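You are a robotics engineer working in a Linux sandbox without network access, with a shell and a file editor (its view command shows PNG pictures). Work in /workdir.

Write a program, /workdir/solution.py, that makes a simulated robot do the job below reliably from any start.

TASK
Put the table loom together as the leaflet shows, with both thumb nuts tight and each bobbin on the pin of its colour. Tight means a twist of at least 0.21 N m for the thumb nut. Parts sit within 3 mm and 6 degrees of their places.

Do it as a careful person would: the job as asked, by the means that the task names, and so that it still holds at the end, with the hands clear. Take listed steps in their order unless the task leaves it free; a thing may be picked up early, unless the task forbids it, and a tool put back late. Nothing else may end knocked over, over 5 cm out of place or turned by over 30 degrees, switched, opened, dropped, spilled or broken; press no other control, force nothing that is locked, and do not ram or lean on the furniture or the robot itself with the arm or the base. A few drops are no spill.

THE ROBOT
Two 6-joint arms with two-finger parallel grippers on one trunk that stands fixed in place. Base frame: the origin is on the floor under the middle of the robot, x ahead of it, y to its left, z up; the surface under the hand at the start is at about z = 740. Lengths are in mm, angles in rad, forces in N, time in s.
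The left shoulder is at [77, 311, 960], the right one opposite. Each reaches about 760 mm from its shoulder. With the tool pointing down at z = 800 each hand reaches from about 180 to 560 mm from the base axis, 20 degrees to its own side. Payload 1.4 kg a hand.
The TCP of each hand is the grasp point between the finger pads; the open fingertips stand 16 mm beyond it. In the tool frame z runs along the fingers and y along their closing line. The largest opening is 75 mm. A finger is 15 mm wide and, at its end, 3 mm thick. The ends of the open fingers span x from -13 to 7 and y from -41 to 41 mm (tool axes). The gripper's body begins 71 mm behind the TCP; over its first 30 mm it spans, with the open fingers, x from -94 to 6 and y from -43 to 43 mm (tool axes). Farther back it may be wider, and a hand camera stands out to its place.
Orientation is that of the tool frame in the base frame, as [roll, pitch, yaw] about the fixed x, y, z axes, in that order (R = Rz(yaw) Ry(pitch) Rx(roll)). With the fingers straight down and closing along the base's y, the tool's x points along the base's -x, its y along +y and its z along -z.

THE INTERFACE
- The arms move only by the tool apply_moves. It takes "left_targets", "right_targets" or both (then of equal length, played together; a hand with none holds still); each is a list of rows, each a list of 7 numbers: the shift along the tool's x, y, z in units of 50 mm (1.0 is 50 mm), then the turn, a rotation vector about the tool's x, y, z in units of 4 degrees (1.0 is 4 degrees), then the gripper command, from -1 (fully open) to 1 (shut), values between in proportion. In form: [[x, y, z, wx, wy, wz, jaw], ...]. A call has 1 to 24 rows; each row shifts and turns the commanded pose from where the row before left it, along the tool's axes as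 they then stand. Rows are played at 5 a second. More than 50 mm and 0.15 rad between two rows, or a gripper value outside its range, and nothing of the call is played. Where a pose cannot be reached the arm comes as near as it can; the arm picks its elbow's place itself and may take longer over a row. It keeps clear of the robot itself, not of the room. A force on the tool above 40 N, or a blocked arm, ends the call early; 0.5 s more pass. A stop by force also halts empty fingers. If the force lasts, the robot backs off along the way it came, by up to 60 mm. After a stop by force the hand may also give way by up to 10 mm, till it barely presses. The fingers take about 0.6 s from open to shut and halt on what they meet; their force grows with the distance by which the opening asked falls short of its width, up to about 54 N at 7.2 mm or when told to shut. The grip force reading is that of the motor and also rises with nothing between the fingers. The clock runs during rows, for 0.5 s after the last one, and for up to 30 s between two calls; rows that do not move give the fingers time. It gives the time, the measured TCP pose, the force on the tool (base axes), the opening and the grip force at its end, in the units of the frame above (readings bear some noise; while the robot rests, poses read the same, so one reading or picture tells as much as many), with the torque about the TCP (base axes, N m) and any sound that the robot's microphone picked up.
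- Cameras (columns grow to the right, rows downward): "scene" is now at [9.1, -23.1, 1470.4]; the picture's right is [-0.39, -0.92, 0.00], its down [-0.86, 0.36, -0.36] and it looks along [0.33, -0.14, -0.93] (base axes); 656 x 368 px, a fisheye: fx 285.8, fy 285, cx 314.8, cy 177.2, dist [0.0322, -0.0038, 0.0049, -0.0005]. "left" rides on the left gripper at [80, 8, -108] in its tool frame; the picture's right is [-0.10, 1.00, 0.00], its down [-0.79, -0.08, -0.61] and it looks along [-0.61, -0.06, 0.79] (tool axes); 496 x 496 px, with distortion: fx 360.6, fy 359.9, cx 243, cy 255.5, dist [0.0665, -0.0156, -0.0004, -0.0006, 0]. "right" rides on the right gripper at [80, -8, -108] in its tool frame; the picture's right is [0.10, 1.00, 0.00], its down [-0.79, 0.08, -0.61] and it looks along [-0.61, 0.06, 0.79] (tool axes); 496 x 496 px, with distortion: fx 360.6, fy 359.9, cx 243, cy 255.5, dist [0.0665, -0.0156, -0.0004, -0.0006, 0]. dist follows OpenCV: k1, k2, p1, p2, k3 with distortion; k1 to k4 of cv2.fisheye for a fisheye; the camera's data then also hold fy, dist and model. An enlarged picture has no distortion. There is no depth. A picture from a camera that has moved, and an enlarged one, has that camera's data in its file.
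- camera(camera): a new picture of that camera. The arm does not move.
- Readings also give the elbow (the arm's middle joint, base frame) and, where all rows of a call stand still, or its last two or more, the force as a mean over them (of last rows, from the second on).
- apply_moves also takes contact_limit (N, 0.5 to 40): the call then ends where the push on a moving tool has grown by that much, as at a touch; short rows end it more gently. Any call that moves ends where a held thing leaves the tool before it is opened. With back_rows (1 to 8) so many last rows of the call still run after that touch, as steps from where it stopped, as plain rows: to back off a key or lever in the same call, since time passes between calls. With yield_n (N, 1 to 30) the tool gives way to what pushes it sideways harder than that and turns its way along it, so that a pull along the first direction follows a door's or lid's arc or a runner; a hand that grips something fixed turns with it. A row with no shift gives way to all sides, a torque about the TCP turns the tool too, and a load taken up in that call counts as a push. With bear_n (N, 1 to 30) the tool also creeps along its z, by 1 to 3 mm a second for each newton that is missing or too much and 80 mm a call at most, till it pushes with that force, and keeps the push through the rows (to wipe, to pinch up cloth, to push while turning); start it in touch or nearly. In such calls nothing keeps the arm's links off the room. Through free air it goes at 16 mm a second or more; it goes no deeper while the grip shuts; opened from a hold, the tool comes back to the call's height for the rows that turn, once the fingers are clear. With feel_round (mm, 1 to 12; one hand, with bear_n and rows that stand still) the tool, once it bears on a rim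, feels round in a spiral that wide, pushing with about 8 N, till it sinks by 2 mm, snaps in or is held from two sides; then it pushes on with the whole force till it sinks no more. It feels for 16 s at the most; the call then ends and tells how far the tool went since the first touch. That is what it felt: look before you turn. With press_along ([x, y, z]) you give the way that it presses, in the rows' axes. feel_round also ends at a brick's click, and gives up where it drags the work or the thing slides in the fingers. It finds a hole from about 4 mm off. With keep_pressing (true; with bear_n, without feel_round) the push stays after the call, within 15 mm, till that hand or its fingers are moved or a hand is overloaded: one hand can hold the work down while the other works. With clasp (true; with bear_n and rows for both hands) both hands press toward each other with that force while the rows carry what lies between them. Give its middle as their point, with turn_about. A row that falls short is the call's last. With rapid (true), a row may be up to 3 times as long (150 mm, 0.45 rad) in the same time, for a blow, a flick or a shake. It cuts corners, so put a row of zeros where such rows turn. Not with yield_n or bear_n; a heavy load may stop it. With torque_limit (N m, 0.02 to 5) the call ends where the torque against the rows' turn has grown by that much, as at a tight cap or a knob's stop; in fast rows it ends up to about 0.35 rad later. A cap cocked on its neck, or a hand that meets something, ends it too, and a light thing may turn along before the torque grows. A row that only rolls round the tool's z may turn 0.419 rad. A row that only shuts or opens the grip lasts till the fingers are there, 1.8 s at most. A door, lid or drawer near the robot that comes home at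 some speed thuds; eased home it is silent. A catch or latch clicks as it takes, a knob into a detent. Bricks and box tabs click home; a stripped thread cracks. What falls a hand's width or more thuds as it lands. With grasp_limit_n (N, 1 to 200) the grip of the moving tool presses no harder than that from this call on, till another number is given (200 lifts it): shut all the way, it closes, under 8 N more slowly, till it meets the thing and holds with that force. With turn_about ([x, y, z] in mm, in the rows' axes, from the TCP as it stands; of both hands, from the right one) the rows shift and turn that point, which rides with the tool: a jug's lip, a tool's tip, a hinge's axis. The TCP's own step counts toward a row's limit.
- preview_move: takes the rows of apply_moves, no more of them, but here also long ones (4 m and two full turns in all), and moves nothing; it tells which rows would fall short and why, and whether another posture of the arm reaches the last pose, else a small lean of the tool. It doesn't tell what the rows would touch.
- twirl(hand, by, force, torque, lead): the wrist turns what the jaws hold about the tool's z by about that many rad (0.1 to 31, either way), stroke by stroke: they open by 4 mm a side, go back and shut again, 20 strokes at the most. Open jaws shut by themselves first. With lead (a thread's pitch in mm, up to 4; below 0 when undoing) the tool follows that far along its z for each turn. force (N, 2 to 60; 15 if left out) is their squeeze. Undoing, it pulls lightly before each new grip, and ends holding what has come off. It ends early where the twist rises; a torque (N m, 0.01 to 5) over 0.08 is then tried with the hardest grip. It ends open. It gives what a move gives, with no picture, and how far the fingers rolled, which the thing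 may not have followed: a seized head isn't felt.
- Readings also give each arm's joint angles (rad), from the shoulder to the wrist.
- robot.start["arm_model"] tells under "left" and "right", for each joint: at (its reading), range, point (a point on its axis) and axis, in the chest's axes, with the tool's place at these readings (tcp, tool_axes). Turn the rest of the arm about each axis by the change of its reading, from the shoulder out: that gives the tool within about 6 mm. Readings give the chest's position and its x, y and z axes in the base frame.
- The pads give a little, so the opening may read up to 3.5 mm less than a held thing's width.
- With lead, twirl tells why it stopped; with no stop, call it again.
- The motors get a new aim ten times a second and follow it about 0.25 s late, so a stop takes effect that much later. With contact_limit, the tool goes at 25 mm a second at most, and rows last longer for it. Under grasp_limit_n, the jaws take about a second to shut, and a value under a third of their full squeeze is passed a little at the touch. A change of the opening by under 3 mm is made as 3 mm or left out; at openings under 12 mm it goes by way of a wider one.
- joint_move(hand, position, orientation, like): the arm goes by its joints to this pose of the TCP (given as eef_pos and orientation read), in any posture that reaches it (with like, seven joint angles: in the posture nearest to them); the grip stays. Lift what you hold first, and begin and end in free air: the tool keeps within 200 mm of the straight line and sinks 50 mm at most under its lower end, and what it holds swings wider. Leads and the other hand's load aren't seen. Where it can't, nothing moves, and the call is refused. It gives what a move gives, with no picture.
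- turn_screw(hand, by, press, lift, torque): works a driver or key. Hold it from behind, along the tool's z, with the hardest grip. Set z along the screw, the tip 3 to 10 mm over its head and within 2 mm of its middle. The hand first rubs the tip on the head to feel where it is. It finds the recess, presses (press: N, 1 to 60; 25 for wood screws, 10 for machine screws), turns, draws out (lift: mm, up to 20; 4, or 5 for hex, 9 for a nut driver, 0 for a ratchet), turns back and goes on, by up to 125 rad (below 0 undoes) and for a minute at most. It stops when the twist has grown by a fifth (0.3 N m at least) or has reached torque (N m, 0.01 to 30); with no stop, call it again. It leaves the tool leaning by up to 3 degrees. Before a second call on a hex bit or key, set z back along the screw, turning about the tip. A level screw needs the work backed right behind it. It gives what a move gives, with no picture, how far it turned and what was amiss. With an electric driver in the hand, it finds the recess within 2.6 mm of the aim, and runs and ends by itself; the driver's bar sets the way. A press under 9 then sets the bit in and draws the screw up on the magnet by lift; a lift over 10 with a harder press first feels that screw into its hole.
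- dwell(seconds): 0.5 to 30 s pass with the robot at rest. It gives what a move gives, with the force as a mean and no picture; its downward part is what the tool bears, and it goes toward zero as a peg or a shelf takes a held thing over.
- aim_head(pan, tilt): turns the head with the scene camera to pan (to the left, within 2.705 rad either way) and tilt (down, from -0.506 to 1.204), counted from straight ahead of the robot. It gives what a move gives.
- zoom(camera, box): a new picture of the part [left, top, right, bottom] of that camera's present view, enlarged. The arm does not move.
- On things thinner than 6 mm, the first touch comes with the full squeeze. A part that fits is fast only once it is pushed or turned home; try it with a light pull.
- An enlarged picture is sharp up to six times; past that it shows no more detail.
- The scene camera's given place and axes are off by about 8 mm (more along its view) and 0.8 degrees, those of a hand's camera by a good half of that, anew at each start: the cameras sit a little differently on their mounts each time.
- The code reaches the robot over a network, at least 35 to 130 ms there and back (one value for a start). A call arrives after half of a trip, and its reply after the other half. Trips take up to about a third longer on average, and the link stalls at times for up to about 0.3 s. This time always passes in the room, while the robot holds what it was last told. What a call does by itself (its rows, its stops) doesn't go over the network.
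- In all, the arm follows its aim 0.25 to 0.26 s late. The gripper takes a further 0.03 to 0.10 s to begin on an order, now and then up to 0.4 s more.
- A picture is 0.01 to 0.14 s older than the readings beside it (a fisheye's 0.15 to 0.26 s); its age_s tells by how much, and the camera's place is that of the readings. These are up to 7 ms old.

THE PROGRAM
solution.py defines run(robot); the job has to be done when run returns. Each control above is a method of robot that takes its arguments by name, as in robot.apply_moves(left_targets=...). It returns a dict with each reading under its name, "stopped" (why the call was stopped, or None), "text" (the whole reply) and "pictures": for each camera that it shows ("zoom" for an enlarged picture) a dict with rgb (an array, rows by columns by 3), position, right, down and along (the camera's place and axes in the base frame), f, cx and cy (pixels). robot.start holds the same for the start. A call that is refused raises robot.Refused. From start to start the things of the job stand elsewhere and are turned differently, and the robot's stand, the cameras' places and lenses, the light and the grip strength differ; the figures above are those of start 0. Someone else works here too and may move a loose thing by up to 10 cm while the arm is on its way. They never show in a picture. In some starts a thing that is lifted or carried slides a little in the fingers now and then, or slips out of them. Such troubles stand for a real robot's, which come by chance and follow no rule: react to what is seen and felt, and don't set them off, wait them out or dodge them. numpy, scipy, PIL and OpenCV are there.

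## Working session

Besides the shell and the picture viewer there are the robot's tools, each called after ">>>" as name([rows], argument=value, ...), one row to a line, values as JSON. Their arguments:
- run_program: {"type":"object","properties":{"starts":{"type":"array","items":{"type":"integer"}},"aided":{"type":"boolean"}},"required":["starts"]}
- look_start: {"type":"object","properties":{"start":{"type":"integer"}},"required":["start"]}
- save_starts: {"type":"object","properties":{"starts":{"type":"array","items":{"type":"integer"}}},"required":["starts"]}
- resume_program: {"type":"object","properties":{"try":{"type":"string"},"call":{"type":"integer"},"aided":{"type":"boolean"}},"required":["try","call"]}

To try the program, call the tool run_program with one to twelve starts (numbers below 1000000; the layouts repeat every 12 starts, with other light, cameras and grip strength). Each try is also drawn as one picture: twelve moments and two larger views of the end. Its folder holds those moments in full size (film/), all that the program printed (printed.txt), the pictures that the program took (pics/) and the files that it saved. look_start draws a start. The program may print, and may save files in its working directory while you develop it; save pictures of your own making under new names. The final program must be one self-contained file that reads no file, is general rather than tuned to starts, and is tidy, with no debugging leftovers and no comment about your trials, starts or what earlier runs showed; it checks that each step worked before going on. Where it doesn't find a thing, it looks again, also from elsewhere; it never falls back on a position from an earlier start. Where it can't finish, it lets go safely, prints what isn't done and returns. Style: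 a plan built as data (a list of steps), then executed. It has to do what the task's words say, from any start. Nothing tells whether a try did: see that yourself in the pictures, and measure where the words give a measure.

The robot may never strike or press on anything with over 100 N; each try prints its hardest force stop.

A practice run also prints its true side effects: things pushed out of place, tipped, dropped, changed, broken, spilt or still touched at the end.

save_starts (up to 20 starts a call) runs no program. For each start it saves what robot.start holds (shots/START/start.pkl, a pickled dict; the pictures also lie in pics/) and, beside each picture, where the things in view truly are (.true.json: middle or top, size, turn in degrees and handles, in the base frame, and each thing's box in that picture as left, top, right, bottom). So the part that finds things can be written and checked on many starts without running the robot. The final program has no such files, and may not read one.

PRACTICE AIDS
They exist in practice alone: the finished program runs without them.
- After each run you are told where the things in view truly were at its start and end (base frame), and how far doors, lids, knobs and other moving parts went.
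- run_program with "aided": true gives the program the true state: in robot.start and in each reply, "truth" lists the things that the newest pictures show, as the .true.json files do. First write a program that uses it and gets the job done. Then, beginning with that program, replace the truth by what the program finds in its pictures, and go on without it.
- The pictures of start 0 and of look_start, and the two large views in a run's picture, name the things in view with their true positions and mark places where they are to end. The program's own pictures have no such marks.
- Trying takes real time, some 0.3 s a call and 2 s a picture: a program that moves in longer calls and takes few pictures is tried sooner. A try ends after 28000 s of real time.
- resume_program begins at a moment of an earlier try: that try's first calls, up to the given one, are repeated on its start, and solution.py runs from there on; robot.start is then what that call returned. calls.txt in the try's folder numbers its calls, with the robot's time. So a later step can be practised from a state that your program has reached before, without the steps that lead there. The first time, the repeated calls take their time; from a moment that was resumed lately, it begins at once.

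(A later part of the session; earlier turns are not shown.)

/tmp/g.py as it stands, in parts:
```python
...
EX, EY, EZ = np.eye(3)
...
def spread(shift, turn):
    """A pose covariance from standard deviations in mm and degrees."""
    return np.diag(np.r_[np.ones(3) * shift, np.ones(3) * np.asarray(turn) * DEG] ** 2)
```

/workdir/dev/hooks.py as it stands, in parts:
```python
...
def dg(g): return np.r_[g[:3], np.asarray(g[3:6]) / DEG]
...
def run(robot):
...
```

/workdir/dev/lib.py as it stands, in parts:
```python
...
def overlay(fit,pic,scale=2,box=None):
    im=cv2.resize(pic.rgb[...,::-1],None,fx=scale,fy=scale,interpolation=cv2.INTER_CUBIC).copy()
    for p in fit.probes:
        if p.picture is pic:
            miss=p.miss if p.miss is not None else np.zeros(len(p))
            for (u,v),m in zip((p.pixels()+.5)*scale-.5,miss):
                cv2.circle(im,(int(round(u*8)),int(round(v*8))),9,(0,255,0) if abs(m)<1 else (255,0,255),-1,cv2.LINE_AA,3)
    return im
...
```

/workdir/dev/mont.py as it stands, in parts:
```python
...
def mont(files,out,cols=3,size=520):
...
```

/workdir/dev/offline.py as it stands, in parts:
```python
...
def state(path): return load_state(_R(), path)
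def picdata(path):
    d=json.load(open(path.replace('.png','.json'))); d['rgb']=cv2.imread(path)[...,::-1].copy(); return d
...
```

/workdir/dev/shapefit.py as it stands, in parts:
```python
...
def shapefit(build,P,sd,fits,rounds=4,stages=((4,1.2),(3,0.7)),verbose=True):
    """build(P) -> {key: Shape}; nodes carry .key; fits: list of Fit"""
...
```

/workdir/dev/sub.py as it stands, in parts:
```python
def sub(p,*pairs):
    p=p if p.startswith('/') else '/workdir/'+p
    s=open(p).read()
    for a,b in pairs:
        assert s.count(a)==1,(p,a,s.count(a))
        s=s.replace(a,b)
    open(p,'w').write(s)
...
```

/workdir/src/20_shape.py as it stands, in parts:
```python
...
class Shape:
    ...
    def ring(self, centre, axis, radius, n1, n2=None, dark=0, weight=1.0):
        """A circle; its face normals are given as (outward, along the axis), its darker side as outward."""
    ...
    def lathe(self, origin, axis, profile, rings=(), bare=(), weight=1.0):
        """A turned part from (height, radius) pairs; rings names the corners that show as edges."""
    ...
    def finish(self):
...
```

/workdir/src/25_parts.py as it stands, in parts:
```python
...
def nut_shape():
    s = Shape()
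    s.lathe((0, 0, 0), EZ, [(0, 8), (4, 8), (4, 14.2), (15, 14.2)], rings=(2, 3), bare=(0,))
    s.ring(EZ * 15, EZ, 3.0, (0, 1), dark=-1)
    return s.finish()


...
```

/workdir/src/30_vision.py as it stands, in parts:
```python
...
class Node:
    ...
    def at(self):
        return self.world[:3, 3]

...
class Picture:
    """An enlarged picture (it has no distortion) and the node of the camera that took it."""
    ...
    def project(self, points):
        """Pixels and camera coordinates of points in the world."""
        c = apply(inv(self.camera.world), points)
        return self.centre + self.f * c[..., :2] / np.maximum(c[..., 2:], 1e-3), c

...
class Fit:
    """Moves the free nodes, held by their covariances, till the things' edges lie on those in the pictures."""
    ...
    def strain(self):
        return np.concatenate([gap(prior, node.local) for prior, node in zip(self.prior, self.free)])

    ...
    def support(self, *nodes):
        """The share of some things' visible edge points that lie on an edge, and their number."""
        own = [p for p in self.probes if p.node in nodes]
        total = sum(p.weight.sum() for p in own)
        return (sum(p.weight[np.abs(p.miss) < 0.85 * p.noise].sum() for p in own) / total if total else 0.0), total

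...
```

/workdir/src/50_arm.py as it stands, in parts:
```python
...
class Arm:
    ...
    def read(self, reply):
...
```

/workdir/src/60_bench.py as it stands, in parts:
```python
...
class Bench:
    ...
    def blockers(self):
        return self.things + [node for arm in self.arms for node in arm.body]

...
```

```bash
cd /workdir; cat dev/hooks.py dev/e3.py dev/e6.py dev/offline.py
```

```text
# ======================= DEV =======================
import os, pickle, time
np.set_printoptions(precision=1, suppress=True, linewidth=220)
_T = {'f': None, 'n': 0, 'calls': 0, 't0': time.time(), 'rt': 0.0, 'clock': 0}
def dg(g): return np.r_[g[:3], np.asarray(g[3:6]) / DEG]
def log(*a):
    if _T['f'] is None: _T['f'] = open('trace.txt', 'w', buffering=1)
    print(f"[{_T['calls']:3d} {time.time() - _T['t0']:4.0f}s]", *a, file=_T['f'])
def show(fit, text):
    _T['n'] += 1
    log(f"  p{_T['n']:03d}", text)
    os.makedirs('ov', exist_ok=True)
    for k, pic in enumerate(fit.pictures):
        s = 1.5
        im = cv2.resize(pic.rgb[..., ::-1], None, fx=s, fy=s, interpolation=cv2.INTER_CUBIC)
        for p in fit.probes:
            if p.picture is pic:
                for (u, v), m in zip((p.pixels() + .5) * s - .5, p.miss):
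                    cv2.circle(im, (int(round(u * 8)), int(round(v * 8))), 8, (0, 255, 0) if abs(m) < 1 else (255, 0, 255), -1, cv2.LINE_AA, 3)
        cv2.imwrite(f"ov/p{_T['n']:03d}{'' if k == 0 else k}.jpg", im, [1, 88])
class Rec:
    def __init__(s, robot): s.r = robot; s.start = robot.start; s.Refused = robot.Refused; s.log = [('start', {}, robot.start)]; s.last = robot.start; s.keep = False
    def __getattr__(s, n):
        def f(**k):
            t = time.time(); r = getattr(s.r, n)(**k); _T['calls'] += 1; _T['rt'] += time.time() - t; s.last = r
            if s.keep: s.log.append((n, k, r))
            for line in r.get('text', '').split('\n'):
                if 'sound' in line.lower() or 'heard' in line.lower(): log('  HEARD', line[:200])
            return r
        return f
def truth_survey(b):
    """Dev only: first poses from the truth, refined by the head's camera."""
    b.raise_head(); truth = [t for t in b.robot.last['truth'] if 'board' not in t['name'] and 'frame' not in t['name']]
    y = [t for t in truth if 'heddle' in t['name']][0]['centre'][1]
    truth += [dict(name='board', centre=(585, y - 165, 0), yaw=-90), dict(name='frame tray', centre=(560, y + 100, 0), yaw=-90)]
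    for t in truth:
        k = [k for k in SHAPES if k in t['name']]
        if not k: continue
        k = k[0]; x, y, z = t['centre']; yaw = t['yaw'] * DEG + (np.pi / 2 if k in ('board', 'side', 'rail', 'tray') else 0)
        z0 = 759.9 if k == 'roller' else 740 if k in ('board', 'tray') else 743.6
        n = Node(t['name'], flat(x, y, z0, yaw), SHAPES[k], cov=RESTING); n.kind = b.kinds.get(t['name'], b.kinds.get(k)); b.things.append(n)
        if k == 'board': b.board = n; n.cov = spread((.3, .3, .01), (.01, .01, .1))
    yb = b.board.at[1]
    pics = [b.glance((570, yb + d, 760)) for d in (0, 265, -260)]
    Fit(pics, b.things, [b.head], b.blockers()).run()
    f = Fit(pics, b.things, [b.head] + b.things, b.blockers()); f.refine(); show(f, 'survey')
    for n in b.things: n.anchor = n.local
    s = Shape(); s.block((155, 220), (-185, 185), (0, 260)); b.fences.append(Node('leaflet', b.board.local, s.finish()))
def save_state(b, name='state'):
    idx = lambda n: None if n is None else b.things.index(n) if n in b.things else n.name
    d = dict(calls=_T['calls'], fisheye=b.fisheye, head=b.head.local, start=b.robot.start0 if 'start0' in b.robot.__dict__ else b.robot.start,
             things=[dict(name=t.name, local=t.local, anchor=t.anchor, cov=t.cov, parent=idx(t.parent), shape=[k for k in SHAPES if SHAPES[k] is t.shape][0],
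                          kind=([k for k in b.kinds if b.kinds[k] is getattr(t, 'kind', None)] + [None])[0],
                          extra={k: v for k, v in t.__dict__.items() if k in ('colour', 'mounted', 'lost', 'step')}) for t in b.things],
             fences=[(f.name, f.world, f.shape.low, f.shape.high) for f in b.fences], extra={k: v for k, v in b.__dict__.items() if k in ('pins',)},
             arms=[dict(state=a.calibration.state, cov=a.calibration.cov, cam=a.camera.local, held=idx(a.held), sense=a.calibration.sense, hand=a.hand.local, fingers=[f.local for f in a.fingers], limbs=[f.local for f in a.limbs],
                        rest={k: v for k, v in a.__dict__.items() if isinstance(v, (np.ndarray, float, int))}) for a in b.arms])
    pickle.dump(d, open(f"{name}_{_T['calls']}.pkl", 'wb')); log('saved', name, _T['calls'])
def load_state(robot, path):
    d = pickle.load(open(path, 'rb')); robot.start = robot.start0 = d['start']; b = Bench(robot); _T['calls'] = d['calls']
    b.fisheye = d['fisheye']; b.head = Node('head', d['head'], cov=spread(8, .8)); b.__dict__.update(d['extra'])
    for t in d['things']:
        n = Node(t['name'], t['local'], SHAPES[t['shape']], cov=t['cov']); n.anchor = t['anchor']; n.kind = b.kinds.get(t['kind']); n.__dict__.update(t['extra']); b.things.append(n)
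        if t['shape'] == 'board': b.board = n
    node = lambda i: None if i is None else b.things[i] if isinstance(i, int) else [a.hand for a in b.arms if a.name == i][0]
    for n, t in zip(b.things, d['things']): n.parent = node(t['parent'])
    for name, m, lo, hi in d['fences']:
        s = Shape(); s.block(*zip(lo, hi)); b.fences.append(Node(name, m, s.finish()))
    for a, s in zip(b.arms, d['arms']):
        a.calibration.state, a.calibration.cov, a.camera.local, a.held, a.hand.local = s['state'], s['cov'], s['cam'], node(s['held']), s['hand']; a.__dict__.update(s['rest']); a.calibration.sense = s['sense']
        for f, m in zip(a.fingers + a.limbs, s['fingers'] + s['limbs']): f.local = m
    return b
def desc(arm, T):
    q, sp, room, _ = arm.calibration.inverse(T[None]); z = T[:3, 2]
    return f'{T[:3,3].round()} lean {np.degrees(np.arccos(-z[2])):.0f} az {np.degrees(np.arctan2(z[1],z[0])):.0f} tiltY {np.degrees(np.arcsin(T[2,1])):.0f} spare {sp[0]:.0f} room {room[0]:.2f}'
_run = globals().get('run')
def run(robot):
    import traceback
    _T.update(f=None, n=0, calls=0, t0=time.time(), rt=0.0)
    R = Rec(robot)
    try: (globals().get('experiment') or _run)(R)
    except Exception: log(traceback.format_exc()); print('CRASH', traceback.format_exc().split(chr(10))[-2][:150])
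    finally:
        log('end; robot time', round(_T['rt']), 'cpu', round(time.process_time()), 'clock', R.last.get('clock'))
        if R.keep: pickle.dump(R.log, open('log.pkl', 'wb'))
def truth_of(b, part):
    """truth minus estimate, of the part's middle"""
    key = [k for k in SHAPES if SHAPES[k] is part.shape][0]; mid = apply(part.world, part.shape.middle)
    ts = [t for t in b.robot.last.get('truth') or [] if key in t['name']]
    if not ts: return ''
    t = min(ts, key=lambda t: np.linalg.norm(np.array(t['centre']) - mid))
    return f"truth-est {np.array(t['centre']) - mid}"
def do_steps(b, B, names, save=True):
    done = {t.step: t for t in b.things if getattr(t, 'step', None)}; done['board'] = b.board
    for step in PLAN:
        if step['name'] in done or (names and step['name'] not in names): continue
        log('STEP', step['name'])
        seat = Seat(done[step['on']], step['at'], step['depth'], step.get('mouth'))
        parts = [t for t in b.things if t.kind is b.kinds[step['part']] and not getattr(t, 'step', None)]
        part = min(parts, key=lambda t: np.linalg.norm(t.at - seat.world[:3, 3]))
        stages = [] if 'roller' in step['name'] else [Seat(None, flat(380, 0, TABLE_Z, a * DEG)) for a in (0, 30, -30)]
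        B.carry(part, seat, stages); part.step = step['name']; done[step['name']] = part
        if save: save_state(b)
def experiment(R):
    b = Bench(R); truth_survey(b); B = Builder(b)
    for a in b.arms: b.find_mount(a)
    for a in b.arms: B.park(a)
    save_state(b)
    do_steps(b, B, None)
def nut_truth(b, nut):
    ts = [t for t in b.robot.last.get('truth') or [] if 'nut' in t['name']]
    t = min(ts, key=lambda t: np.linalg.norm(np.array(t['centre']) - nut.at)) if ts else None
    return t and (t['centre'], t['yaw'], t['tilt'], {k: v for k, v in t.items() if k not in ('centre', 'yaw', 'tilt', 'box', 'name', 'size')})
def experiment(R):
    b = load_state(R, '/workdir/runs/017_start3/state_173.pkl'); B = Builder(b); L, A = b.arms
    side = [t for t in b.things if getattr(t, 'step', 0) == 'right side'][0]
    nut = max([t for t in b.things if 'nut' in t.name], key=lambda t: t.at[1]); K = nut.kind
    for t in b.things:
        if 'nut' in t.name: t.anchor = t.local = shifted(t.local, (6, 0, 0))
    lean = np.degrees(np.arctan2(K.grips[:, 0, 2], -K.grips[:, 2, 2])); pad = (K.grips @ np.r_[PAD_MIDDLE, 1])[:, :3]
    g = np.argmin(abs(lean - 45) + abs(pad[:, 0] + 3) + abs(pad[:, 2] - 15))
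    pr, turns = B.rate(A, nut, nut.world, 6, 35); log('pick price', pr[g])
    B.park(L); nut.anchor = nut.local = nut.local @ turns[g]
    try: B.pick(A, nut, g)
    except Setback:
        c = nut_truth(b, nut)[0]; log('moved', c); nut.anchor = nut.local = flat(c[0], c[1], 743.6)
        pr, turns = B.rate(A, nut, nut.world, 6, 35); log('pick price', pr[g]); nut.anchor = nut.local = nut.local @ turns[g]; B.pick(A, nut, g)
    save_state(b)
    seat = Seat(side, flat(0, 0, STUD_TOP - 3, 65 * DEG - heading(side.world)), 3)
    hover = lambda: B.lowering(seat)[0][0] @ inv(nut.local)
    h = B.arrive(A, hover(), EZ, 14); B.sight(A, nut, spread(2, 3), True)
    for k in range(4):
        B.descend(A, hover(), EZ, h); B.sight(A, nut, None, True); off = gap(B.lowering(seat)[0][0], nut.world); log('over', dg(off), truth_of(b, nut)); h = 18
        if np.abs(off[:2]).max() < 1: break
    save_state(b)
    B.press(A, seat, B.lowering(seat)[1:]); b.look(A, nut, None, True); log(nut_truth(b, nut), R.last['text'][-200:])
    B.press(A, seat, [(seat.world, -3 * EZ, seat.world[:3, 3])] * 3); b.look(A, nut, None, True); log(nut_truth(b, nut))
    save_state(b)
    for k in range(3):
        B.press(A, seat, [(turned(seat.world, seat.world[:3, 3], -EZ * a * DEG), -2 * EZ, seat.world[:3, 3]) for a in 12 * k + np.array([4, 8, 12, 12])]); log('T', A.torque * 100); b.look(A, nut, None, True); log(nut_truth(b, nut))
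    save_state(b)
    B.release(A, Seat(side, inv(side.world) @ nut.world)); log(nut_truth(b, nut))
    save_state(b)
exec(open('/workdir/dev/lib.py').read())
_h=open('/workdir/dev/hooks.py').read(); exec(_h[_h.index('def desc('):_h.index('_run =')])
class Fake:
    def __init__(s,k): s.start=pickle.load(open(f'/workdir/shots/{k}/start.pkl','rb'))
def fake_bench(k):
    import json
    b=Bench(Fake(k)); tr=json.load(open(f'/workdir/shots/{k}/pics/000_scene.true.json'))
    tr=tr['things'] if isinstance(tr,dict) and 'things' in tr else tr
    truth=[t for t in tr if 'board' not in t['name'] and 'frame' not in t['name']]
    y = [t for t in truth if 'heddle' in t['name']][0]['centre'][1]
    truth += [dict(name='board', centre=(585, y - 165, 0), yaw=-90), dict(name='frame tray', centre=(560, y + 100, 0), yaw=-90)]
    for t in truth:
        kk = [k for k in SHAPES if k in t['name']]
        if not kk: continue
        kk = kk[0]; x, y, z = t['centre']; yaw = t['yaw'] * DEG + (np.pi / 2 if kk in ('board', 'side', 'rail', 'tray') else 0)
        z0 = 759.9 if kk == 'roller' else 740 if kk in ('board', 'tray') else 743.6
        n = Node(t['name'], flat(x, y, z0, yaw), SHAPES[kk], cov=RESTING); n.kind = b.kinds.get(t['name'], b.kinds.get(kk)); b.things.append(n)
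        if kk == 'board': b.board = n
    s = Shape(); s.block((155, 220), (-185, 185), (0, 260)); b.fences.append(Node('leaflet', b.board.local, s.finish()))
    return b
def build_upto(b, name):
    done={'board':b.board}
    for step in PLAN:
        if step['name']==name: break
        seat = Seat(done[step['on']], step['at'], step['depth'], step.get('mouth'))
        parts = [t for t in b.things if t.kind is b.kinds[step['part']] and not getattr(t, 'step', None)]
        part = min(parts, key=lambda t: np.linalg.norm(t.at - seat.world[:3, 3]))
        part.parent=seat.base; part.local=seat.local; part.step=1; done[step['name']]=part
    return done
import json
exec(_h[_h.index('def save_state('):_h.index('def desc(')]); _T={'calls':0}
class _R: pass
def state(path): return load_state(_R(), path)
def picdata(path):
    d=json.load(open(path.replace('.png','.json'))); d['rgb']=cv2.imread(path)[...,::-1].copy(); return d
def pics_of(run): return sorted(p for p in glob.glob(f'/workdir/runs/{run}/pics/*zoom.png'))
```

```bash
cd /workdir; ls runs runs/020_start3 runs/020_start3/ov runs/020_start3/pics | head -120; cat runs/020_start3/trace.txt | cut -c1-260
```

```text
runs:
002_start1
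003_start0
004_start0
005_start0
005_start12
006_start0
007_start0
008_start0
009_start0
010_start0
011_start0
012_start0
013_start0
013_start4
014_start0
015_start0
015_start3
015_start4
016_start0
017_start0
017_start3
017_start4
018_start3
019_start3
020_start3

runs/020_start3:
calls.txt
film
film.png
ov
pics
printed.txt
solution.py
state_187.pkl
state_209.pkl
state_215.pkl
state_224.pkl
state_228.pkl
trace.txt

runs/020_start3/ov:
p001.jpg
p002.jpg
p003.jpg
p004.jpg
p005.jpg
p006.jpg
p007.jpg
p0071.jpg
p008.jpg
p0081.jpg
p009.jpg
p0091.jpg
p010.jpg
p0101.jpg
p011.jpg
p0111.jpg
p012.jpg
p0121.jpg
p013.jpg
p0131.jpg
p014.jpg
p0141.jpg
p015.jpg
p0151.jpg
p016.jpg
p0161.jpg
p017.jpg
p0171.jpg
p018.jpg
p0181.jpg
p019.jpg
p0191.jpg
p020.jpg
p0201.jpg

runs/020_start3/pics:
204_zoom.json
204_zoom.png
206_zoom.json
206_zoom.png
210_zoom.json
210_zoom.png
211_zoom.json
211_zoom.png
214_zoom.json
214_zoom.png
216_zoom.json
216_zoom.png
219_zoom.json
219_zoom.png
223_zoom.json
223_zoom.png
224_zoom.json
224_zoom.png
225_zoom.json
225_zoom.png
226_zoom.json
226_zoom.png
228_zoom.json
228_zoom.png
229_zoom.json
229_zoom.png
231_zoom.json
231_zoom.png
232_zoom.json
232_zoom.png
233_zoom.json
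233_zoom.png
234_zoom.json
234_zoom.png
236_zoom.json
236_zoom.png
237_zoom.json
237_zoom.png
238_zoom.json
238_zoom.png
240_zoom.json
[173    3s] pick price 1.1905621416801422
[175   13s]   p001 look left hand [ 0.7 -0.1  1.   0.1 -0.2 -0. ] rest [  0.8 659.1]
[177   23s]     lag [ 1.9 -0.8 -0.2 -0.   0.  -0.2] bias [-1.8  1.5  1.9  0.1 -0.2  0.2] trail [ 1.  1.  1. -1.  1.  1.]
[178   26s]   p002 look right hand [-0.2  0.7 -2.  -0.3  0.4  0. ] rest [  0.8 344.9] thumb nut [ 0.2 -0.8  0.   0.   0.   0. ] [ 0.4 61. ]
[179   28s]   p003 look right hand [-0.1  0.2  0.1 -0.   0.1 -0. ] rest [  0.8 344.7] thumb nut [-1.6 -5.2 -0.   0.   0.   0. ] [ 0.4 61. ]
[179   28s] moved [495.0, -192.0, 751.0]
[179   30s] pick price 1.194485670227521
[181   37s]     lag [-0.4 -0.2 -0.5 -0.  -0.   0.3] bias [ 0.1  0.7  1.6  0.1 -0.2 -0. ] trail [-1.  1.  1. -1.  1.  1.]
[182   38s]   p004 look right hand [-0.3  0.3 -0.1  0.   0.2  0.1] rest [  0.8 394.1] thumb nut [-1.   0.4 -0.  -0.  -0.  -0. ] [ 0.8 63. ]
[183   41s]     lag [ 0.6  0.   0.  -0.1  0.2 -0.3] bias [-0.3  0.5  1.1  0.1 -0.2  0.3] trail [-0.9  1.   1.  -1.   1.   1. ]
[184   43s]   p005 look right hand [ 0.5  0.5  0.6 -0.   0.1  0. ] rest [  0.9 265. ] thumb nut [-0.1 -0.  -0.  -0.  -0.  -0. ] [ 0.8 61. ]
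[184   43s]   at grip, off [-0.   0.4  0.7  0.  -0.1  0.3]
[185   45s]   width 27.6 of 28.4
[187   49s]   p006 look right hand [-0.6 -0.1 -0.5 -0.   0.1  0. ] rest [  0.9 363.6] thumb nut [-0.6 -0.  -0.4 -0.  -0.6  0. ] [ 0.9 45. ]
[187   49s] saved state 187
[189   62s]     lag [-0.7  0.8 -2.   0.4 -0.1  0.2] bias [ 0.3  0.6  1.1  0.  -0.1 -0. ] trail [ 1. -1.  1. -1. -1.  1.]
[191   65s]   p007 look right hand [ 1.7 -1.2 -0.5 -0.2 -0.1 -0.2] rest [   0.9 1724. ] thumb nut [-1.6  2.2 -2.   1.   0.4 -1. ] [ 0.5 57. ]
[193   69s]   p008 look right hand [-0.  -0.1  0.  -0.   0.  -0. ] rest [   0.9 1738.8] thumb nut [-5.7 -1.1 -7.  -0.7 -0.6  0.7] [ 0.8 59. ]
[194   74s]     lag [-1.2 -0.3  0.4 -0.4  0.   0.2] bias [-0.4  1.4 -0.9  0.4 -0.2  0.2] trail [ 1.  1.  1. -1. -1.  1.]
[196   77s]   p009 look right hand [-0.4 -0.3 -0.7  0.   0.1 -0. ] rest [   0.9 1765.4] thumb nut [-0.4 -0.   0.2 -0.1  0.1  0.1] [ 0.7 61. ]
[196   77s] over [ 1.1  0.7 -0.1  0.5  0.1 -0. ] truth-est [-1.6 -0.1 -8.7]
[197   83s]     lag [-1.  -1.3 -0.3 -0.5  0.2 -0. ] bias [-1.6  1.1 -0.5 -0.  -0.2  0.4] trail [ 1.  1.  1. -1. -1.  1.]
[199   86s]   p010 look right hand [ 0.1 -0.4 -0.6 -0.1  0.  -0.1] rest [   0.9 1791.2] thumb nut [-0.7 -0.  -1.   0.   0.4 -0. ] [ 0.5 61. ]
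[201   91s]   p011 look right hand [ 0.1 -0.1 -0.1 -0.   0.  -0. ] rest [   0.9 1795.6] thumb nut [ 8.3  2.7  3.7 -0.3 -4.2  0.5] [ 0.6 60. ]
[201   91s] over [-2.2 -1.1 -8.7  4.4 -1.5 -0.3] truth-est [ 2.3  2.2 -0.1]
[202   97s]     lag [ 1.6 -1.   7.8  0.6 -0.3 -0.4] bias [-2.5 -0.2 -0.8 -0.5  0.   0.4] trail [ 1.   1.   0.1 -1.  -1.  -1. ]
[204  100s]   p012 look right hand [-0.4 -1.6 -1.1  0.2  0.1  0. ] rest [   0.8 1880.2] thumb nut [-0.5 -0.  -0.2 -0.   0.9  0. ] [ 0.6 55. ]
[206  105s]   p013 look right hand [ 0.1 -0.2 -0.1  0.   0.   0. ] rest [   0.8 1873.3] thumb nut [-0.5 -1.2  0.5  0.7  2.3 -0.6] [ 0.8 45. ]
[206  105s] over [-1.7 -0.4 -8.7 -2.6  0.4  0.5] truth-est [ 0.8  4.3 -0.3]
[207  112s]     lag [ 1.6  4.   6.2  0.9 -0.8  0.6] bias [-0.9 -1.3  7.1  0.1 -0.3 -0. ] trail [ 1. -1.  1. -1. -1. -1.]
[209  115s]   p014 look right hand [ 0.4 -0.1 -0.6  0.2 -0.   0.1] rest [   0.8 1879.8] thumb nut [ 0.  -0.  -0.   0.  -0.2 -0. ] [ 0.7 54. ]
[209  115s] over [-1.6 -2.2 -7.8 -0.8  0.7 -0.5] truth-est [0.6 5.2 1.2]
[209  115s] saved state 209
[210  119s]   pressed, off [-1.7 -2.3 -2.4 -0.6  0.5 -0.1] F [ 0.2 -0.2 -2.4]
[212  122s]   p015 look right hand [-0.2  0.7  0.6 -0.1 -0.1  0. ] rest [   0.9 1807.6] thumb nut [ 0. -0. -0.  0.  0. -0.] [ 0.7 53. ]
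[212  122s] ([609.0, -44.0, 858.0], -170.0, 1, {'foot_top_z': [850.0, 865.0]}) 2.90 times; it has an f, cx and cy of its own
[213  127s]   pressed, off [-2.1 -2.1 -1.6 -0.6  0.5 -0.1] F [1.8 0.3 1.1]
[215  129s]   p016 look right hand [ 0.3  0.4  0.9  0.  -0.1  0. ] rest [   0.9 1818.6] thumb nut [-0.1 -0.   0.1  0.   0.1 -0. ] [ 0.7 54. ]
[215  129s] ([609.0, -44.0, 858.0], -170.0, 1, {'foot_top_z': [850.0, 865.0]})
[215  129s] saved state 215
[216  134s]   pressed, off [ -3.   -0.4  -0.4   0.2   0.5 -11.4] F [2.8 0.5 0.7]
[216  134s] T [-1. 12.  4.]
[218  137s]   p017 look right hand [ 1.1 -1.1 -0.1 -0.2 -0.  -0.2] rest [   0.9 1840.4] thumb nut [-0.  -0.   0.1  0.  -0.1 -0. ] [ 0.7 55. ]
[218  137s] ([609.0, -45.0, 857.0], 179.0, 0, {'foot_top_z': [850.0, 865.0]})
[219  141s]   pressed, off [ -2.   -2.2  -0.3   0.2   0.4 -23.5] F [5.6 1.1 2.1]
[219  141s] T [-8. 23.  4.]
[221  144s]   p018 look right hand [-0.4  0.6 -0.6 -0.1 -0.   0. ] rest [   0.9 1770.7] thumb nut [-0.  -0.   0.   0.   0.1 -0. ] [ 0.7 56. ]
[221  144s] ([609.0, -45.0, 857.0], 167.0, 0, {'foot_top_z': [850.0, 865.0]})
[222  149s]   pressed, off [ -2.9  -1.1  -0.5   0.3   0.4 -34.9] F [ 2.  -0.2  0. ]
[222  149s] T [-3.  2.  2.]
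[224  152s]   p019 look right hand [ 0.3 -0.1 -0.3 -0.1  0.   0. ] rest [   0.8 1714.6] thumb nut [-0.  -0.   0.1  0.   0.2 -0. ] [ 0.7 53. ]
[224  152s] ([609.0, -45.0, 857.0], 155.0, 0, {'foot_top_z': [850.0, 865.0]})
[224  152s] saved state 224
[228  161s]   p020 look right hand [ 0.   0.3  0.2 -0.1  0.   0. ] rest [   0.9 1606.3] thumb nut [ 1.6  0.6 -0.1 -0.8  0.1  0. ] [ 0.9 73. ]
[228  161s]   released, off [ 1.6  0.6 -0.1 -0.8  0.1  0. ] truth-est [ 0.4  0.6 -0.7]
[228  161s] ([609.0, -45.0, 857.0], 155.0, 0, {'foot_top_z': [850.0, 865.0]})
[228  161s] saved state 228
[228  161s] end; robot time 134 cpu 28 clock None
```

View /workdir/start0/pics/000_scene.png

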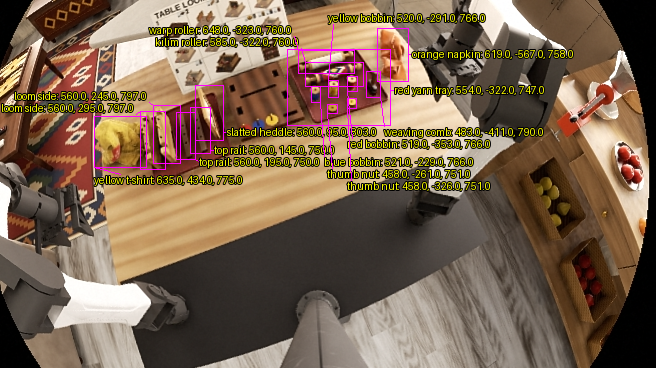

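```bash
cd /workdir; python3 dev/mont.py /tmp/m.png 3 520 runs/020_start3/ov/p006.jpg runs/020_start3/ov/p007.jpg runs/020_start3/ov/p008.jpg runs/020_start3/ov/p016.jpg runs/020_start3/ov/p020.jpg runs/020_start3/ov/p0201.jpg; cat dev/lib.py dev/mont.py; cat /tmp/a.py
```

```text
import glob,pickle,sys,time
sys.path.insert(0,'/workdir/dev')
log=print
def show(f,t): print(t)
for _f in sorted(glob.glob('/workdir/src/*.py')):
    exec(compile(open(_f).read(),_f,'exec'))
from mont import mont
np.set_printoptions(precision=2,suppress=True,linewidth=200)
def campose(d): 
    return pose(d['position'],Rotation.from_matrix(np.array([d['right'],d['down'],d['along']]).T).as_matrix())
def dg(g): return np.r_[g[:3],g[3:]/DEG]
def overlay(fit,pic,scale=2,box=None):
    im=cv2.resize(pic.rgb[...,::-1],None,fx=scale,fy=scale,interpolation=cv2.INTER_CUBIC).copy()
    for p in fit.probes:
        if p.picture is pic:
            miss=p.miss if p.miss is not None else np.zeros(len(p))
            for (u,v),m in zip((p.pixels()+.5)*scale-.5,miss):
                cv2.circle(im,(int(round(u*8)),int(round(v*8))),9,(0,255,0) if abs(m)<1 else (255,0,255),-1,cv2.LINE_AA,3)
    return im
def loadlog(run): return pickle.load(open(glob.glob(f'/workdir/runs/{run:03d}_*/log.pkl')[0],'rb'))
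def true_world(truth):
    out=[]
    for t in truth:
        k=[k for k in SHAPES if k in t['name']]
        if not k: continue
        k=k[0]; x,y,z=t['centre']; yaw=t['yaw']*DEG
        if k in('board','side','rail','tray'): yaw+=np.pi/2
        z0=z if k=='roller' else t['foot_top_z'][0]
        out.append(Node(t['name'],flat(x,y,z0,yaw),SHAPES[k],cov=spread((1,1,.05),(.05,.05,1))))
    return out
import sys,cv2,numpy as np
def mont(files,out,cols=3,size=520):
    ims=[]
    for f in files:
        im=cv2.imread(f) if isinstance(f,str) else f
        s=size/max(im.shape[:2]); im=cv2.resize(im,None,fx=s,fy=s,interpolation=cv2.INTER_AREA if s<1 else cv2.INTER_CUBIC)
        c=np.zeros((size,size,3),np.uint8); c[:im.shape[0],:im.shape[1]]=im[:size,:size]
        if isinstance(f,str): cv2.putText(c,f.split('/')[-1][:-4],(4,14),0,0.5,(0,255,255),1)
        ims.append(c)
    while len(ims)%cols: ims.append(np.zeros_like(ims[0]))
    cv2.imwrite(out,np.vstack([np.hstack(ims[i:i+cols]) for i in range(0,len(ims),cols)]))
if __name__=='__main__': mont(sys.argv[4:],sys.argv[1],int(sys.argv[2]),int(sys.argv[3]))
exec(open('/workdir/dev/offline.py').read())
np.set_printoptions(precision=1,linewidth=250)
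for k in map(int,sys.argv[1:]):
  b=fake_bench(k); B=Builder(b)
  done={'board':b.board}
  for step in PLAN:
    seat = Seat(done[step['on']], step['at'], step['depth'], step.get('mouth'))
    parts = [t for t in b.things if t.kind is b.kinds[step['part']] and not getattr(t, 'step', None)]
    part = min(parts, key=lambda t: np.linalg.norm(t.at - seat.world[:3, 3]))
    stages = [Seat(b.board, flat(FRAME_X - NOTCH_X, 0, ROLLER_Z, ACROSS), NOTCH_DEPTH)] if 'warp' in step['name'] else [] if 'roller' in step['name'] else [Seat(None, flat(380, 0, TABLE_Z, a * DEG)) for a in (0, 30, -30)]
    print(k, step['name'])
    if 1:
      for _ in range(3):
        t=time.time()
        try: leg=B.next_leg(part,seat,stages)
        except Setback as e: print(e); break
        print('   t',round(time.time()-t,1))
        part.local=leg.seat.world
        if np.linalg.norm(leg.seat.world[:3, 3] - seat.world[:3, 3]) < 1: break
    part.parent=seat.base; part.local=seat.local; part.step=1; done[step['name']]=part
```

View /tmp/m.png

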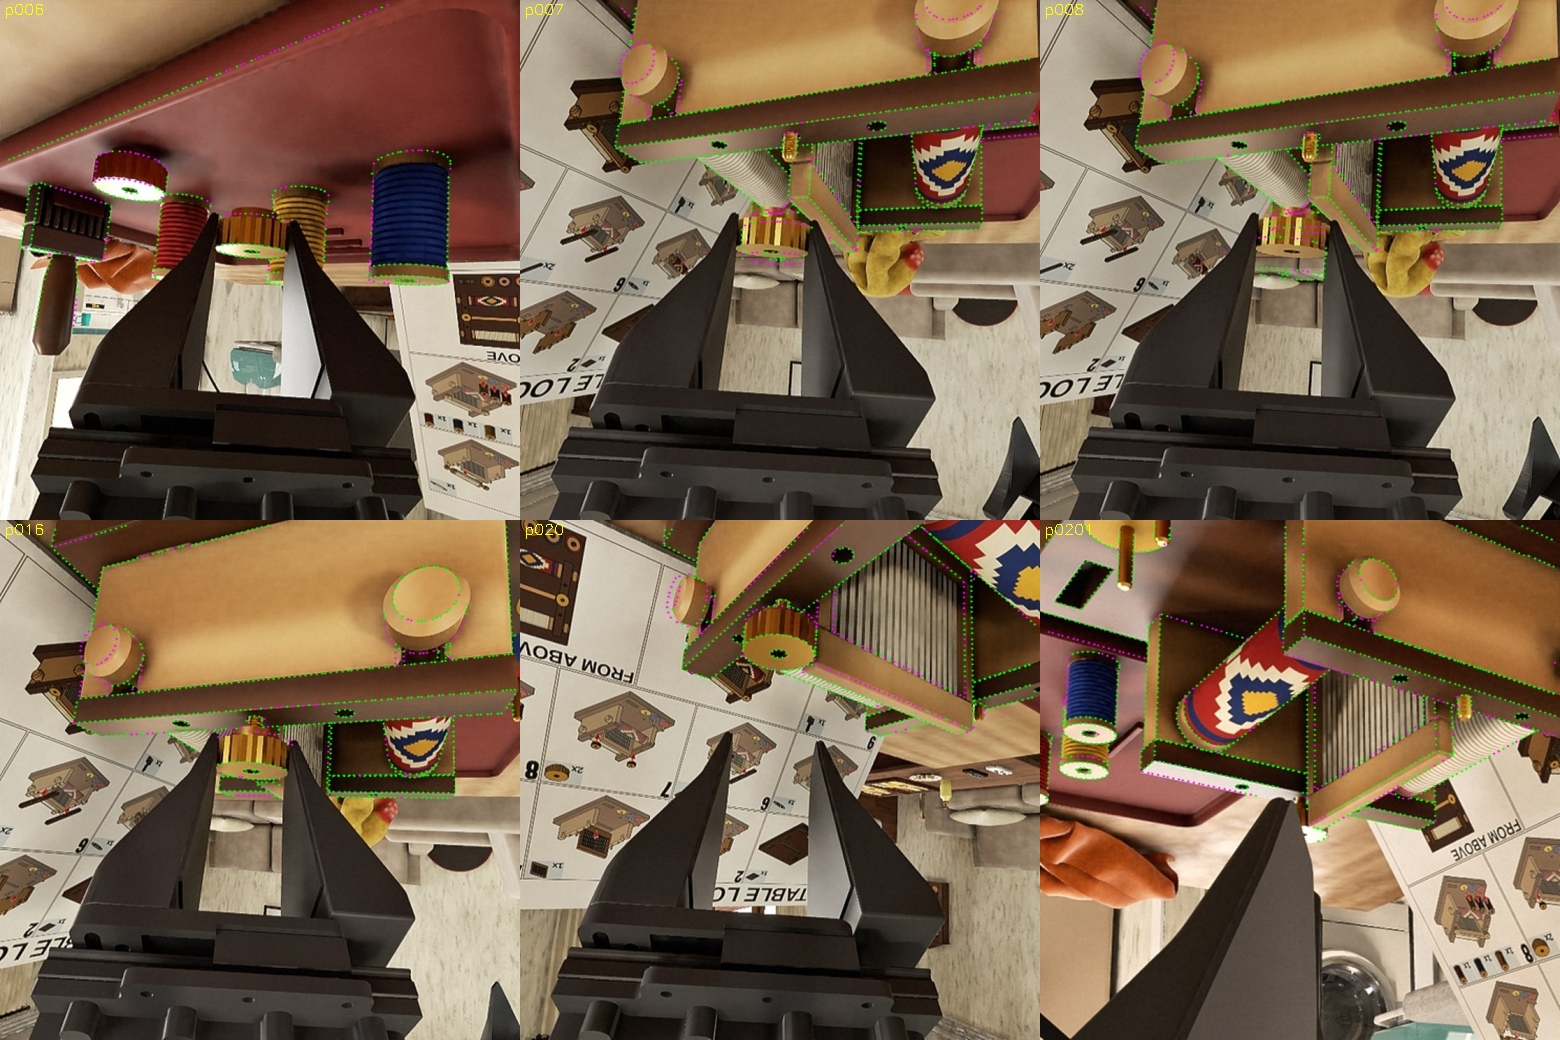

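```bash
cd /workdir; ls runs/020_start3/pics/*.png | tail -30 | xargs -n1 basename | tr '\n' ' '; cat runs/020_start3/calls.txt | tail -60 | cut -c1-150; cat dev/shapefit.py
```

```text
216_zoom.png 219_zoom.png 223_zoom.png 224_zoom.png 225_zoom.png 226_zoom.png 228_zoom.png 229_zoom.png 231_zoom.png 232_zoom.png 233_zoom.png 234_zoom.png 236_zoom.png 237_zoom.png 238_zoom.png 240_zoom.png 242_zoom.png 243_zoom.png 245_zoom.png 246_zoom.png 248_zoom.png 249_zoom.png 251_zoom.png 252_zoom.png 254_zoom.png 255_zoom.png 258_zoom.png 259_zoom.png 262_zoom.png 263_zoom.png 169 254.5 s apply_moves
170 256.3 s apply_moves
171 257.9 s apply_moves
172 257.9 s zoom
173 258.0 s zoom
174 264.7 s apply_moves
175 264.8 s zoom
176 270.9 s apply_moves
177 272.9 s apply_moves
178 272.9 s zoom
179 273.4 s zoom
180 277.7 s apply_moves
181 279.8 s apply_moves
182 279.8 s zoom
183 282.5 s apply_moves
184 282.5 s zoom
185 284.3 s apply_moves
186 285.5 s apply_moves
187 285.5 s zoom
188 291.6 s apply_moves
189 293.5 s apply_moves
190 293.6 s zoom
191 293.6 s zoom
192 294.9 s zoom
193 294.9 s zoom
194 298.2 s apply_moves
195 298.2 s zoom
196 298.3 s zoom
197 301.6 s apply_moves
198 301.6 s zoom
199 301.7 s zoom
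200 303.2 s zoom
201 303.2 s zoom
202 306.6 s apply_moves
203 306.7 s zoom
204 306.7 s zoom
205 308.1 s zoom
206 308.2 s zoom
207 311.6 s apply_moves
208 311.6 s zoom
209 311.6 s zoom
210 314.2 s apply_moves
211 314.2 s zoom
212 314.3 s zoom
213 316.7 s apply_moves
214 316.8 s zoom
215 316.9 s zoom
216 319.4 s apply_moves
217 319.5 s zoom
218 319.5 s zoom
219 322.2 s apply_moves
220 322.3 s zoom
221 322.3 s zoom
222 325.0 s apply_moves
223 325.1 s zoom
224 325.1 s zoom
225 328.3 s apply_moves
226 329.7 s apply_moves
227 329.7 s zoom
228 329.8 s zoom
from scipy.spatial import cKDTree
def shapefit(build,P,sd,fits,rounds=4,stages=((4,1.2),(3,0.7)),verbose=True):
    """build(P) -> {key: Shape}; nodes carry .key; fits: list of Fit"""
    names=list(sd); P0=dict(P); S=np.array([sd[n] for n in names])
    for it in range(rounds):
        sh=build(P); dsh=[build({**P,n:P[n]+0.02}) for n in names]
        H=np.diag(1/S**2); g=-np.array([P[n]-P0[n] for n in names])/S**2; tot=0
        for f in fits:
            for n in set(f.things)|set(f.blockers):
                if getattr(n,'key',None) in sh: n.shape=sh[n.key]
            tot+=f.refine(stages)
            A=f.stiffness.copy(); a=-f.stiffness@f.strain(); B=np.zeros((len(A),len(names)))
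            for p in f.probes:
                px,sl=p.slopes(f.free); rows=np.einsum('nk,nkj->nj',p.normal,sl); off,tr=p.pull(px,stages[-1][1])
                J=np.zeros((len(p),len(names))); key=getattr(p.node,'key',None)
                if key in sh:
                    eye=apply(inv(p.node.world),p.picture.camera.at)
                    pts,tan,_,_=sh[key].outline(eye); t0=tan[cKDTree(pts).query(p.points)[1]]
                    for j,d in enumerate(dsh):
                        q,t,_,_=d[key].outline(eye)
                        dist,idx=cKDTree(np.c_[q,t*2]).query(np.c_[p.points,t0*2])
                        v=q[idx]-p.points; v-=t[idx]*(v*t[idx]).sum(1,keepdims=True); v[np.linalg.norm(v,axis=1)>0.06]=0
                        J[:,j]=((p.picture.project(apply(p.node.world,p.points+v))[0]-px)*p.normal).sum(1)/0.02
                A+=rows.T@(rows*tr[:,None]); a+=rows.T@(off*tr); B+=rows.T@(J*tr[:,None]); H+=J.T@(J*tr[:,None]); g+=J.T@(off*tr)
            H-=B.T@np.linalg.solve(A,B); g-=B.T@np.linalg.solve(A,a)
        d=np.linalg.solve(H,g); C=np.sqrt(np.diag(np.linalg.inv(H)))
        for n,x in zip(names,d): P[n]+=x
        if verbose: print(it,round(tot,1),' '.join(f'{n}={P[n]:.2f}' for n in names),flush=True)
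    print('sd',' '.join(f'{n}={c:.2f}' for n,c in zip(names,C)))
    return P
def undist(d):
    K=np.array([[d['f'],0,d['cx']],[0,d['fy'],d['cy']],[0,0,1]]); K2=K.copy(); K2[1,1]=K2[0,0]
    return dict(d,rgb=cv2.undistort(d['rgb'],K,np.array(d['dist']),None,K2))
def readpose(r,h): return pose(r[h+'_eef_pos'],Rotation.from_euler('xyz',r[h+'_orientation']).as_matrix())
```

```bash
cd /workdir; cat > /tmp/c.py <<'E'
import cv2,sys
sys.path.insert(0,'dev')
from mont import mont
P='runs/020_start3/pics/%d_zoom.png'
ims=[]
for n,(x,y) in ((204,(150,180)),(219,(200,200)),(223,(245,220)),(245,(245,225)),(262,(245,110)),(216,(240,200))):
    im=cv2.imread(P%n); ims.append(im[y-60:y+60,x-60:x+60])
mont(ims,'/tmp/m.png',3,500)
E
python3 /tmp/c.py
```

```text
(no output)
```

View /tmp/m.png

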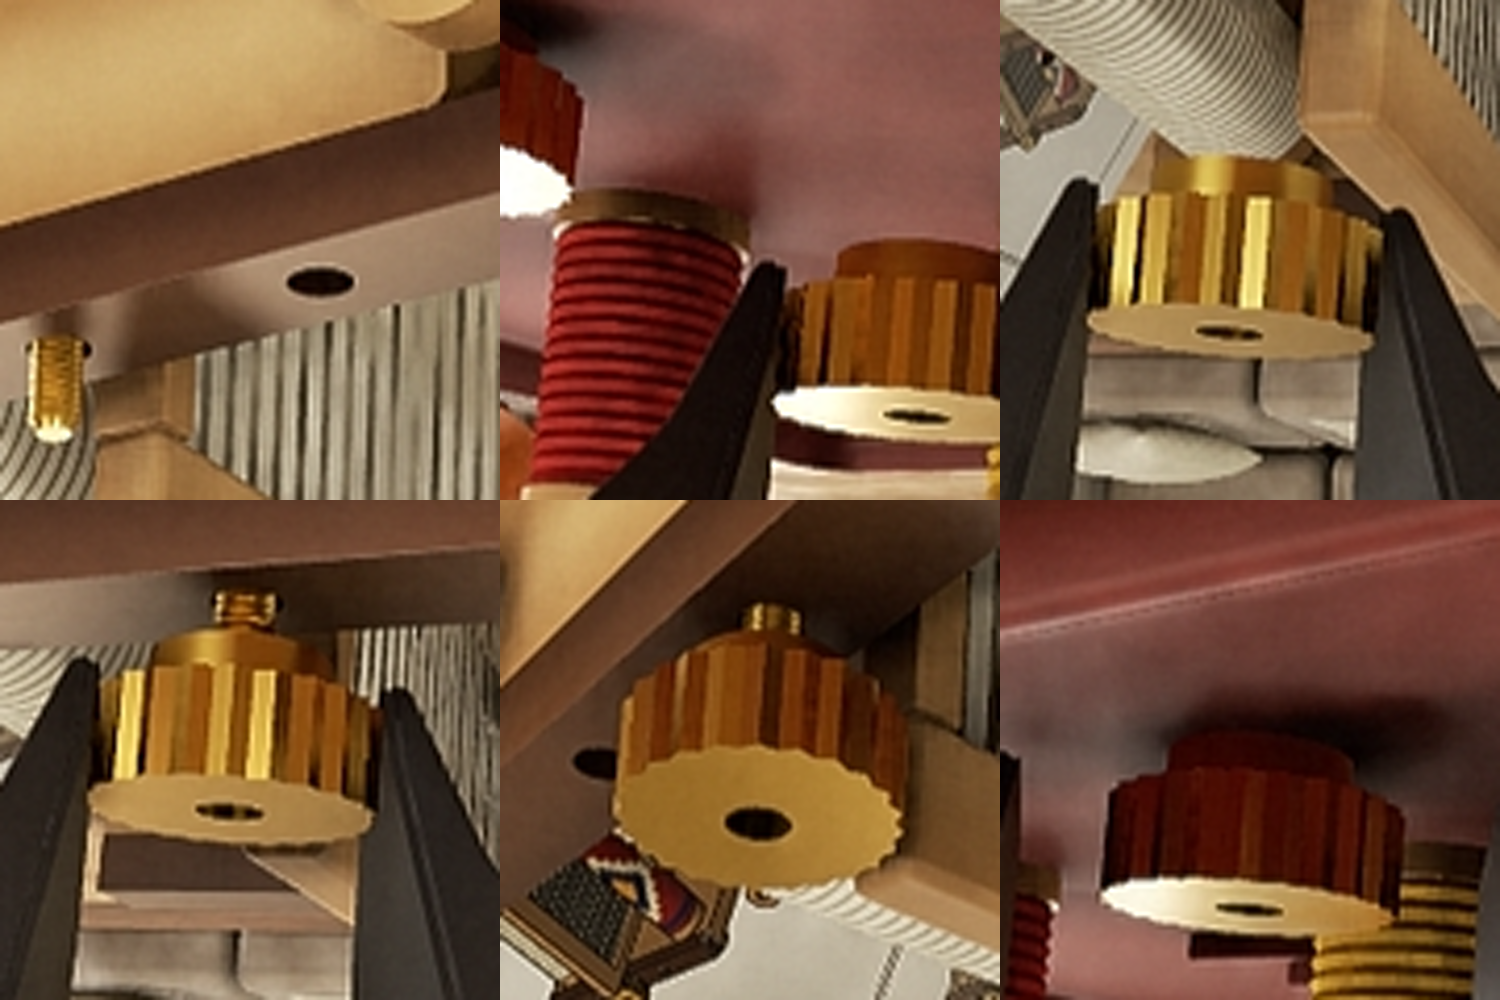

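```bash
cd /workdir; cat dev/sub.py; python3 - <<'E'
import sys; sys.path.insert(0,'dev')
from sub import *
sub('src/25_parts.py',("[(0, 8), (4, 8), (4, 14.2), (15, 14.2)], rings=(2, 3), bare=(0,))","[(0, 9), (5, 9), (5, 14.1), (15, 14.1)], rings=(0, 2, 3))"))
E
cat > /tmp/c.py <<'E'
exec(open('/workdir/dev/offline.py').read())
exec(open('/workdir/dev/shapefit.py').read())
P='/workdir/runs/020_start3/pics/%d_zoom.png'
fits=[];ims=[]
for st,n in ((187,219),(215,248),(224,258),(228,262)):
    b=state(f'/workdir/runs/020_start3/state_{st}.pkl'); A=b.arms[1]
    nut=A.held or [t for t in b.things if 'nut' in t.name and t.at[2]>800][0]
    pic=Picture(picdata(P%n),A.camera); nut.cov=spread(1.5,2); nut.key='nut'
    f=Fit([pic],[nut],[nut],b.blockers()).run(); print(st,f.support(nut),dg(f.strain())); fits.append(f)
def build(P):
    s=Shape(); s.lathe((0,0,0),EZ,[(0,P['rc']),(P['hc'],P['rc']),(P['hc'],P['r']),(15,P['r'])],rings=(0,2,3)); s.ring(EZ*15,EZ,P['rh'],(0,1),dark=-1); return {'nut':s.finish()}
shapefit(build,dict(rc=9,hc=5,r=14.1,rh=3),dict(rc=1,hc=1,r=.2,rh=.5),fits)
for f in fits:
    print(f.support(f.things[0])); c=f.pictures[0].project(f.things[0].at[None])[0][0].astype(int)*4
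    ims.append(overlay(f,f.pictures[0],4)[max(c[1]-200,0):c[1]+300,c[0]-250:c[0]+250])
mont(ims,'/tmp/m.png',4,400)
E
python3 /tmp/c.py
```

```text
def sub(p,*pairs):
    p=p if p.startswith('/') else '/workdir/'+p
    s=open(p).read()
    for a,b in pairs:
        assert s.count(a)==1,(p,a,s.count(a))
        s=s.replace(a,b)
    open(p,'w').write(s)
def between(p,a,b,new):
    """replace from the start of a up to (not including) b"""
    p=p if p.startswith('/') else '/workdir/'+p
    s=open(p).read(); assert s.count(a)==1,(a,s.count(a)); i=s.index(a); j=len(s) if b is None else s.index(b,i+len(a))
    open(p,'w').write(s[:i]+new+s[j:])
187 (np.float64(1.0), np.float64(58.0)) [-0.09  0.03  0.07  0.07 -0.26 -0.07]
215 (np.float64(0.9833333333333333), np.float64(60.0)) [-0.24 -0.1   0.27  0.15  0.04 -0.14]
224 (np.float64(1.0), np.float64(59.0)) [-0.27 -0.23  0.36  0.17  0.2  -0.16]
228 (np.float64(0.9466666666666667), np.float64(75.0)) [ 0.24 -0.04  0.03 -0.1  -0.54  0.01]
0 156.4 rc=8.92 hc=5.10 r=14.10 rh=3.04
1 161.8 rc=8.89 hc=5.12 r=14.09 rh=3.06
2 163.9 rc=8.87 hc=5.14 r=14.09 rh=3.05
3 164.4 rc=8.86 hc=5.14 r=14.08 rh=3.05
sd rc=0.17 hc=0.10 r=0.12 rh=0.19
(np.float64(0.9830508474576272), np.float64(59.0))
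(np.float64(0.9833333333333333), np.float64(60.0))
(np.float64(1.0), np.float64(60.0))
(np.float64(0.9333333333333333), np.float64(75.0))
```

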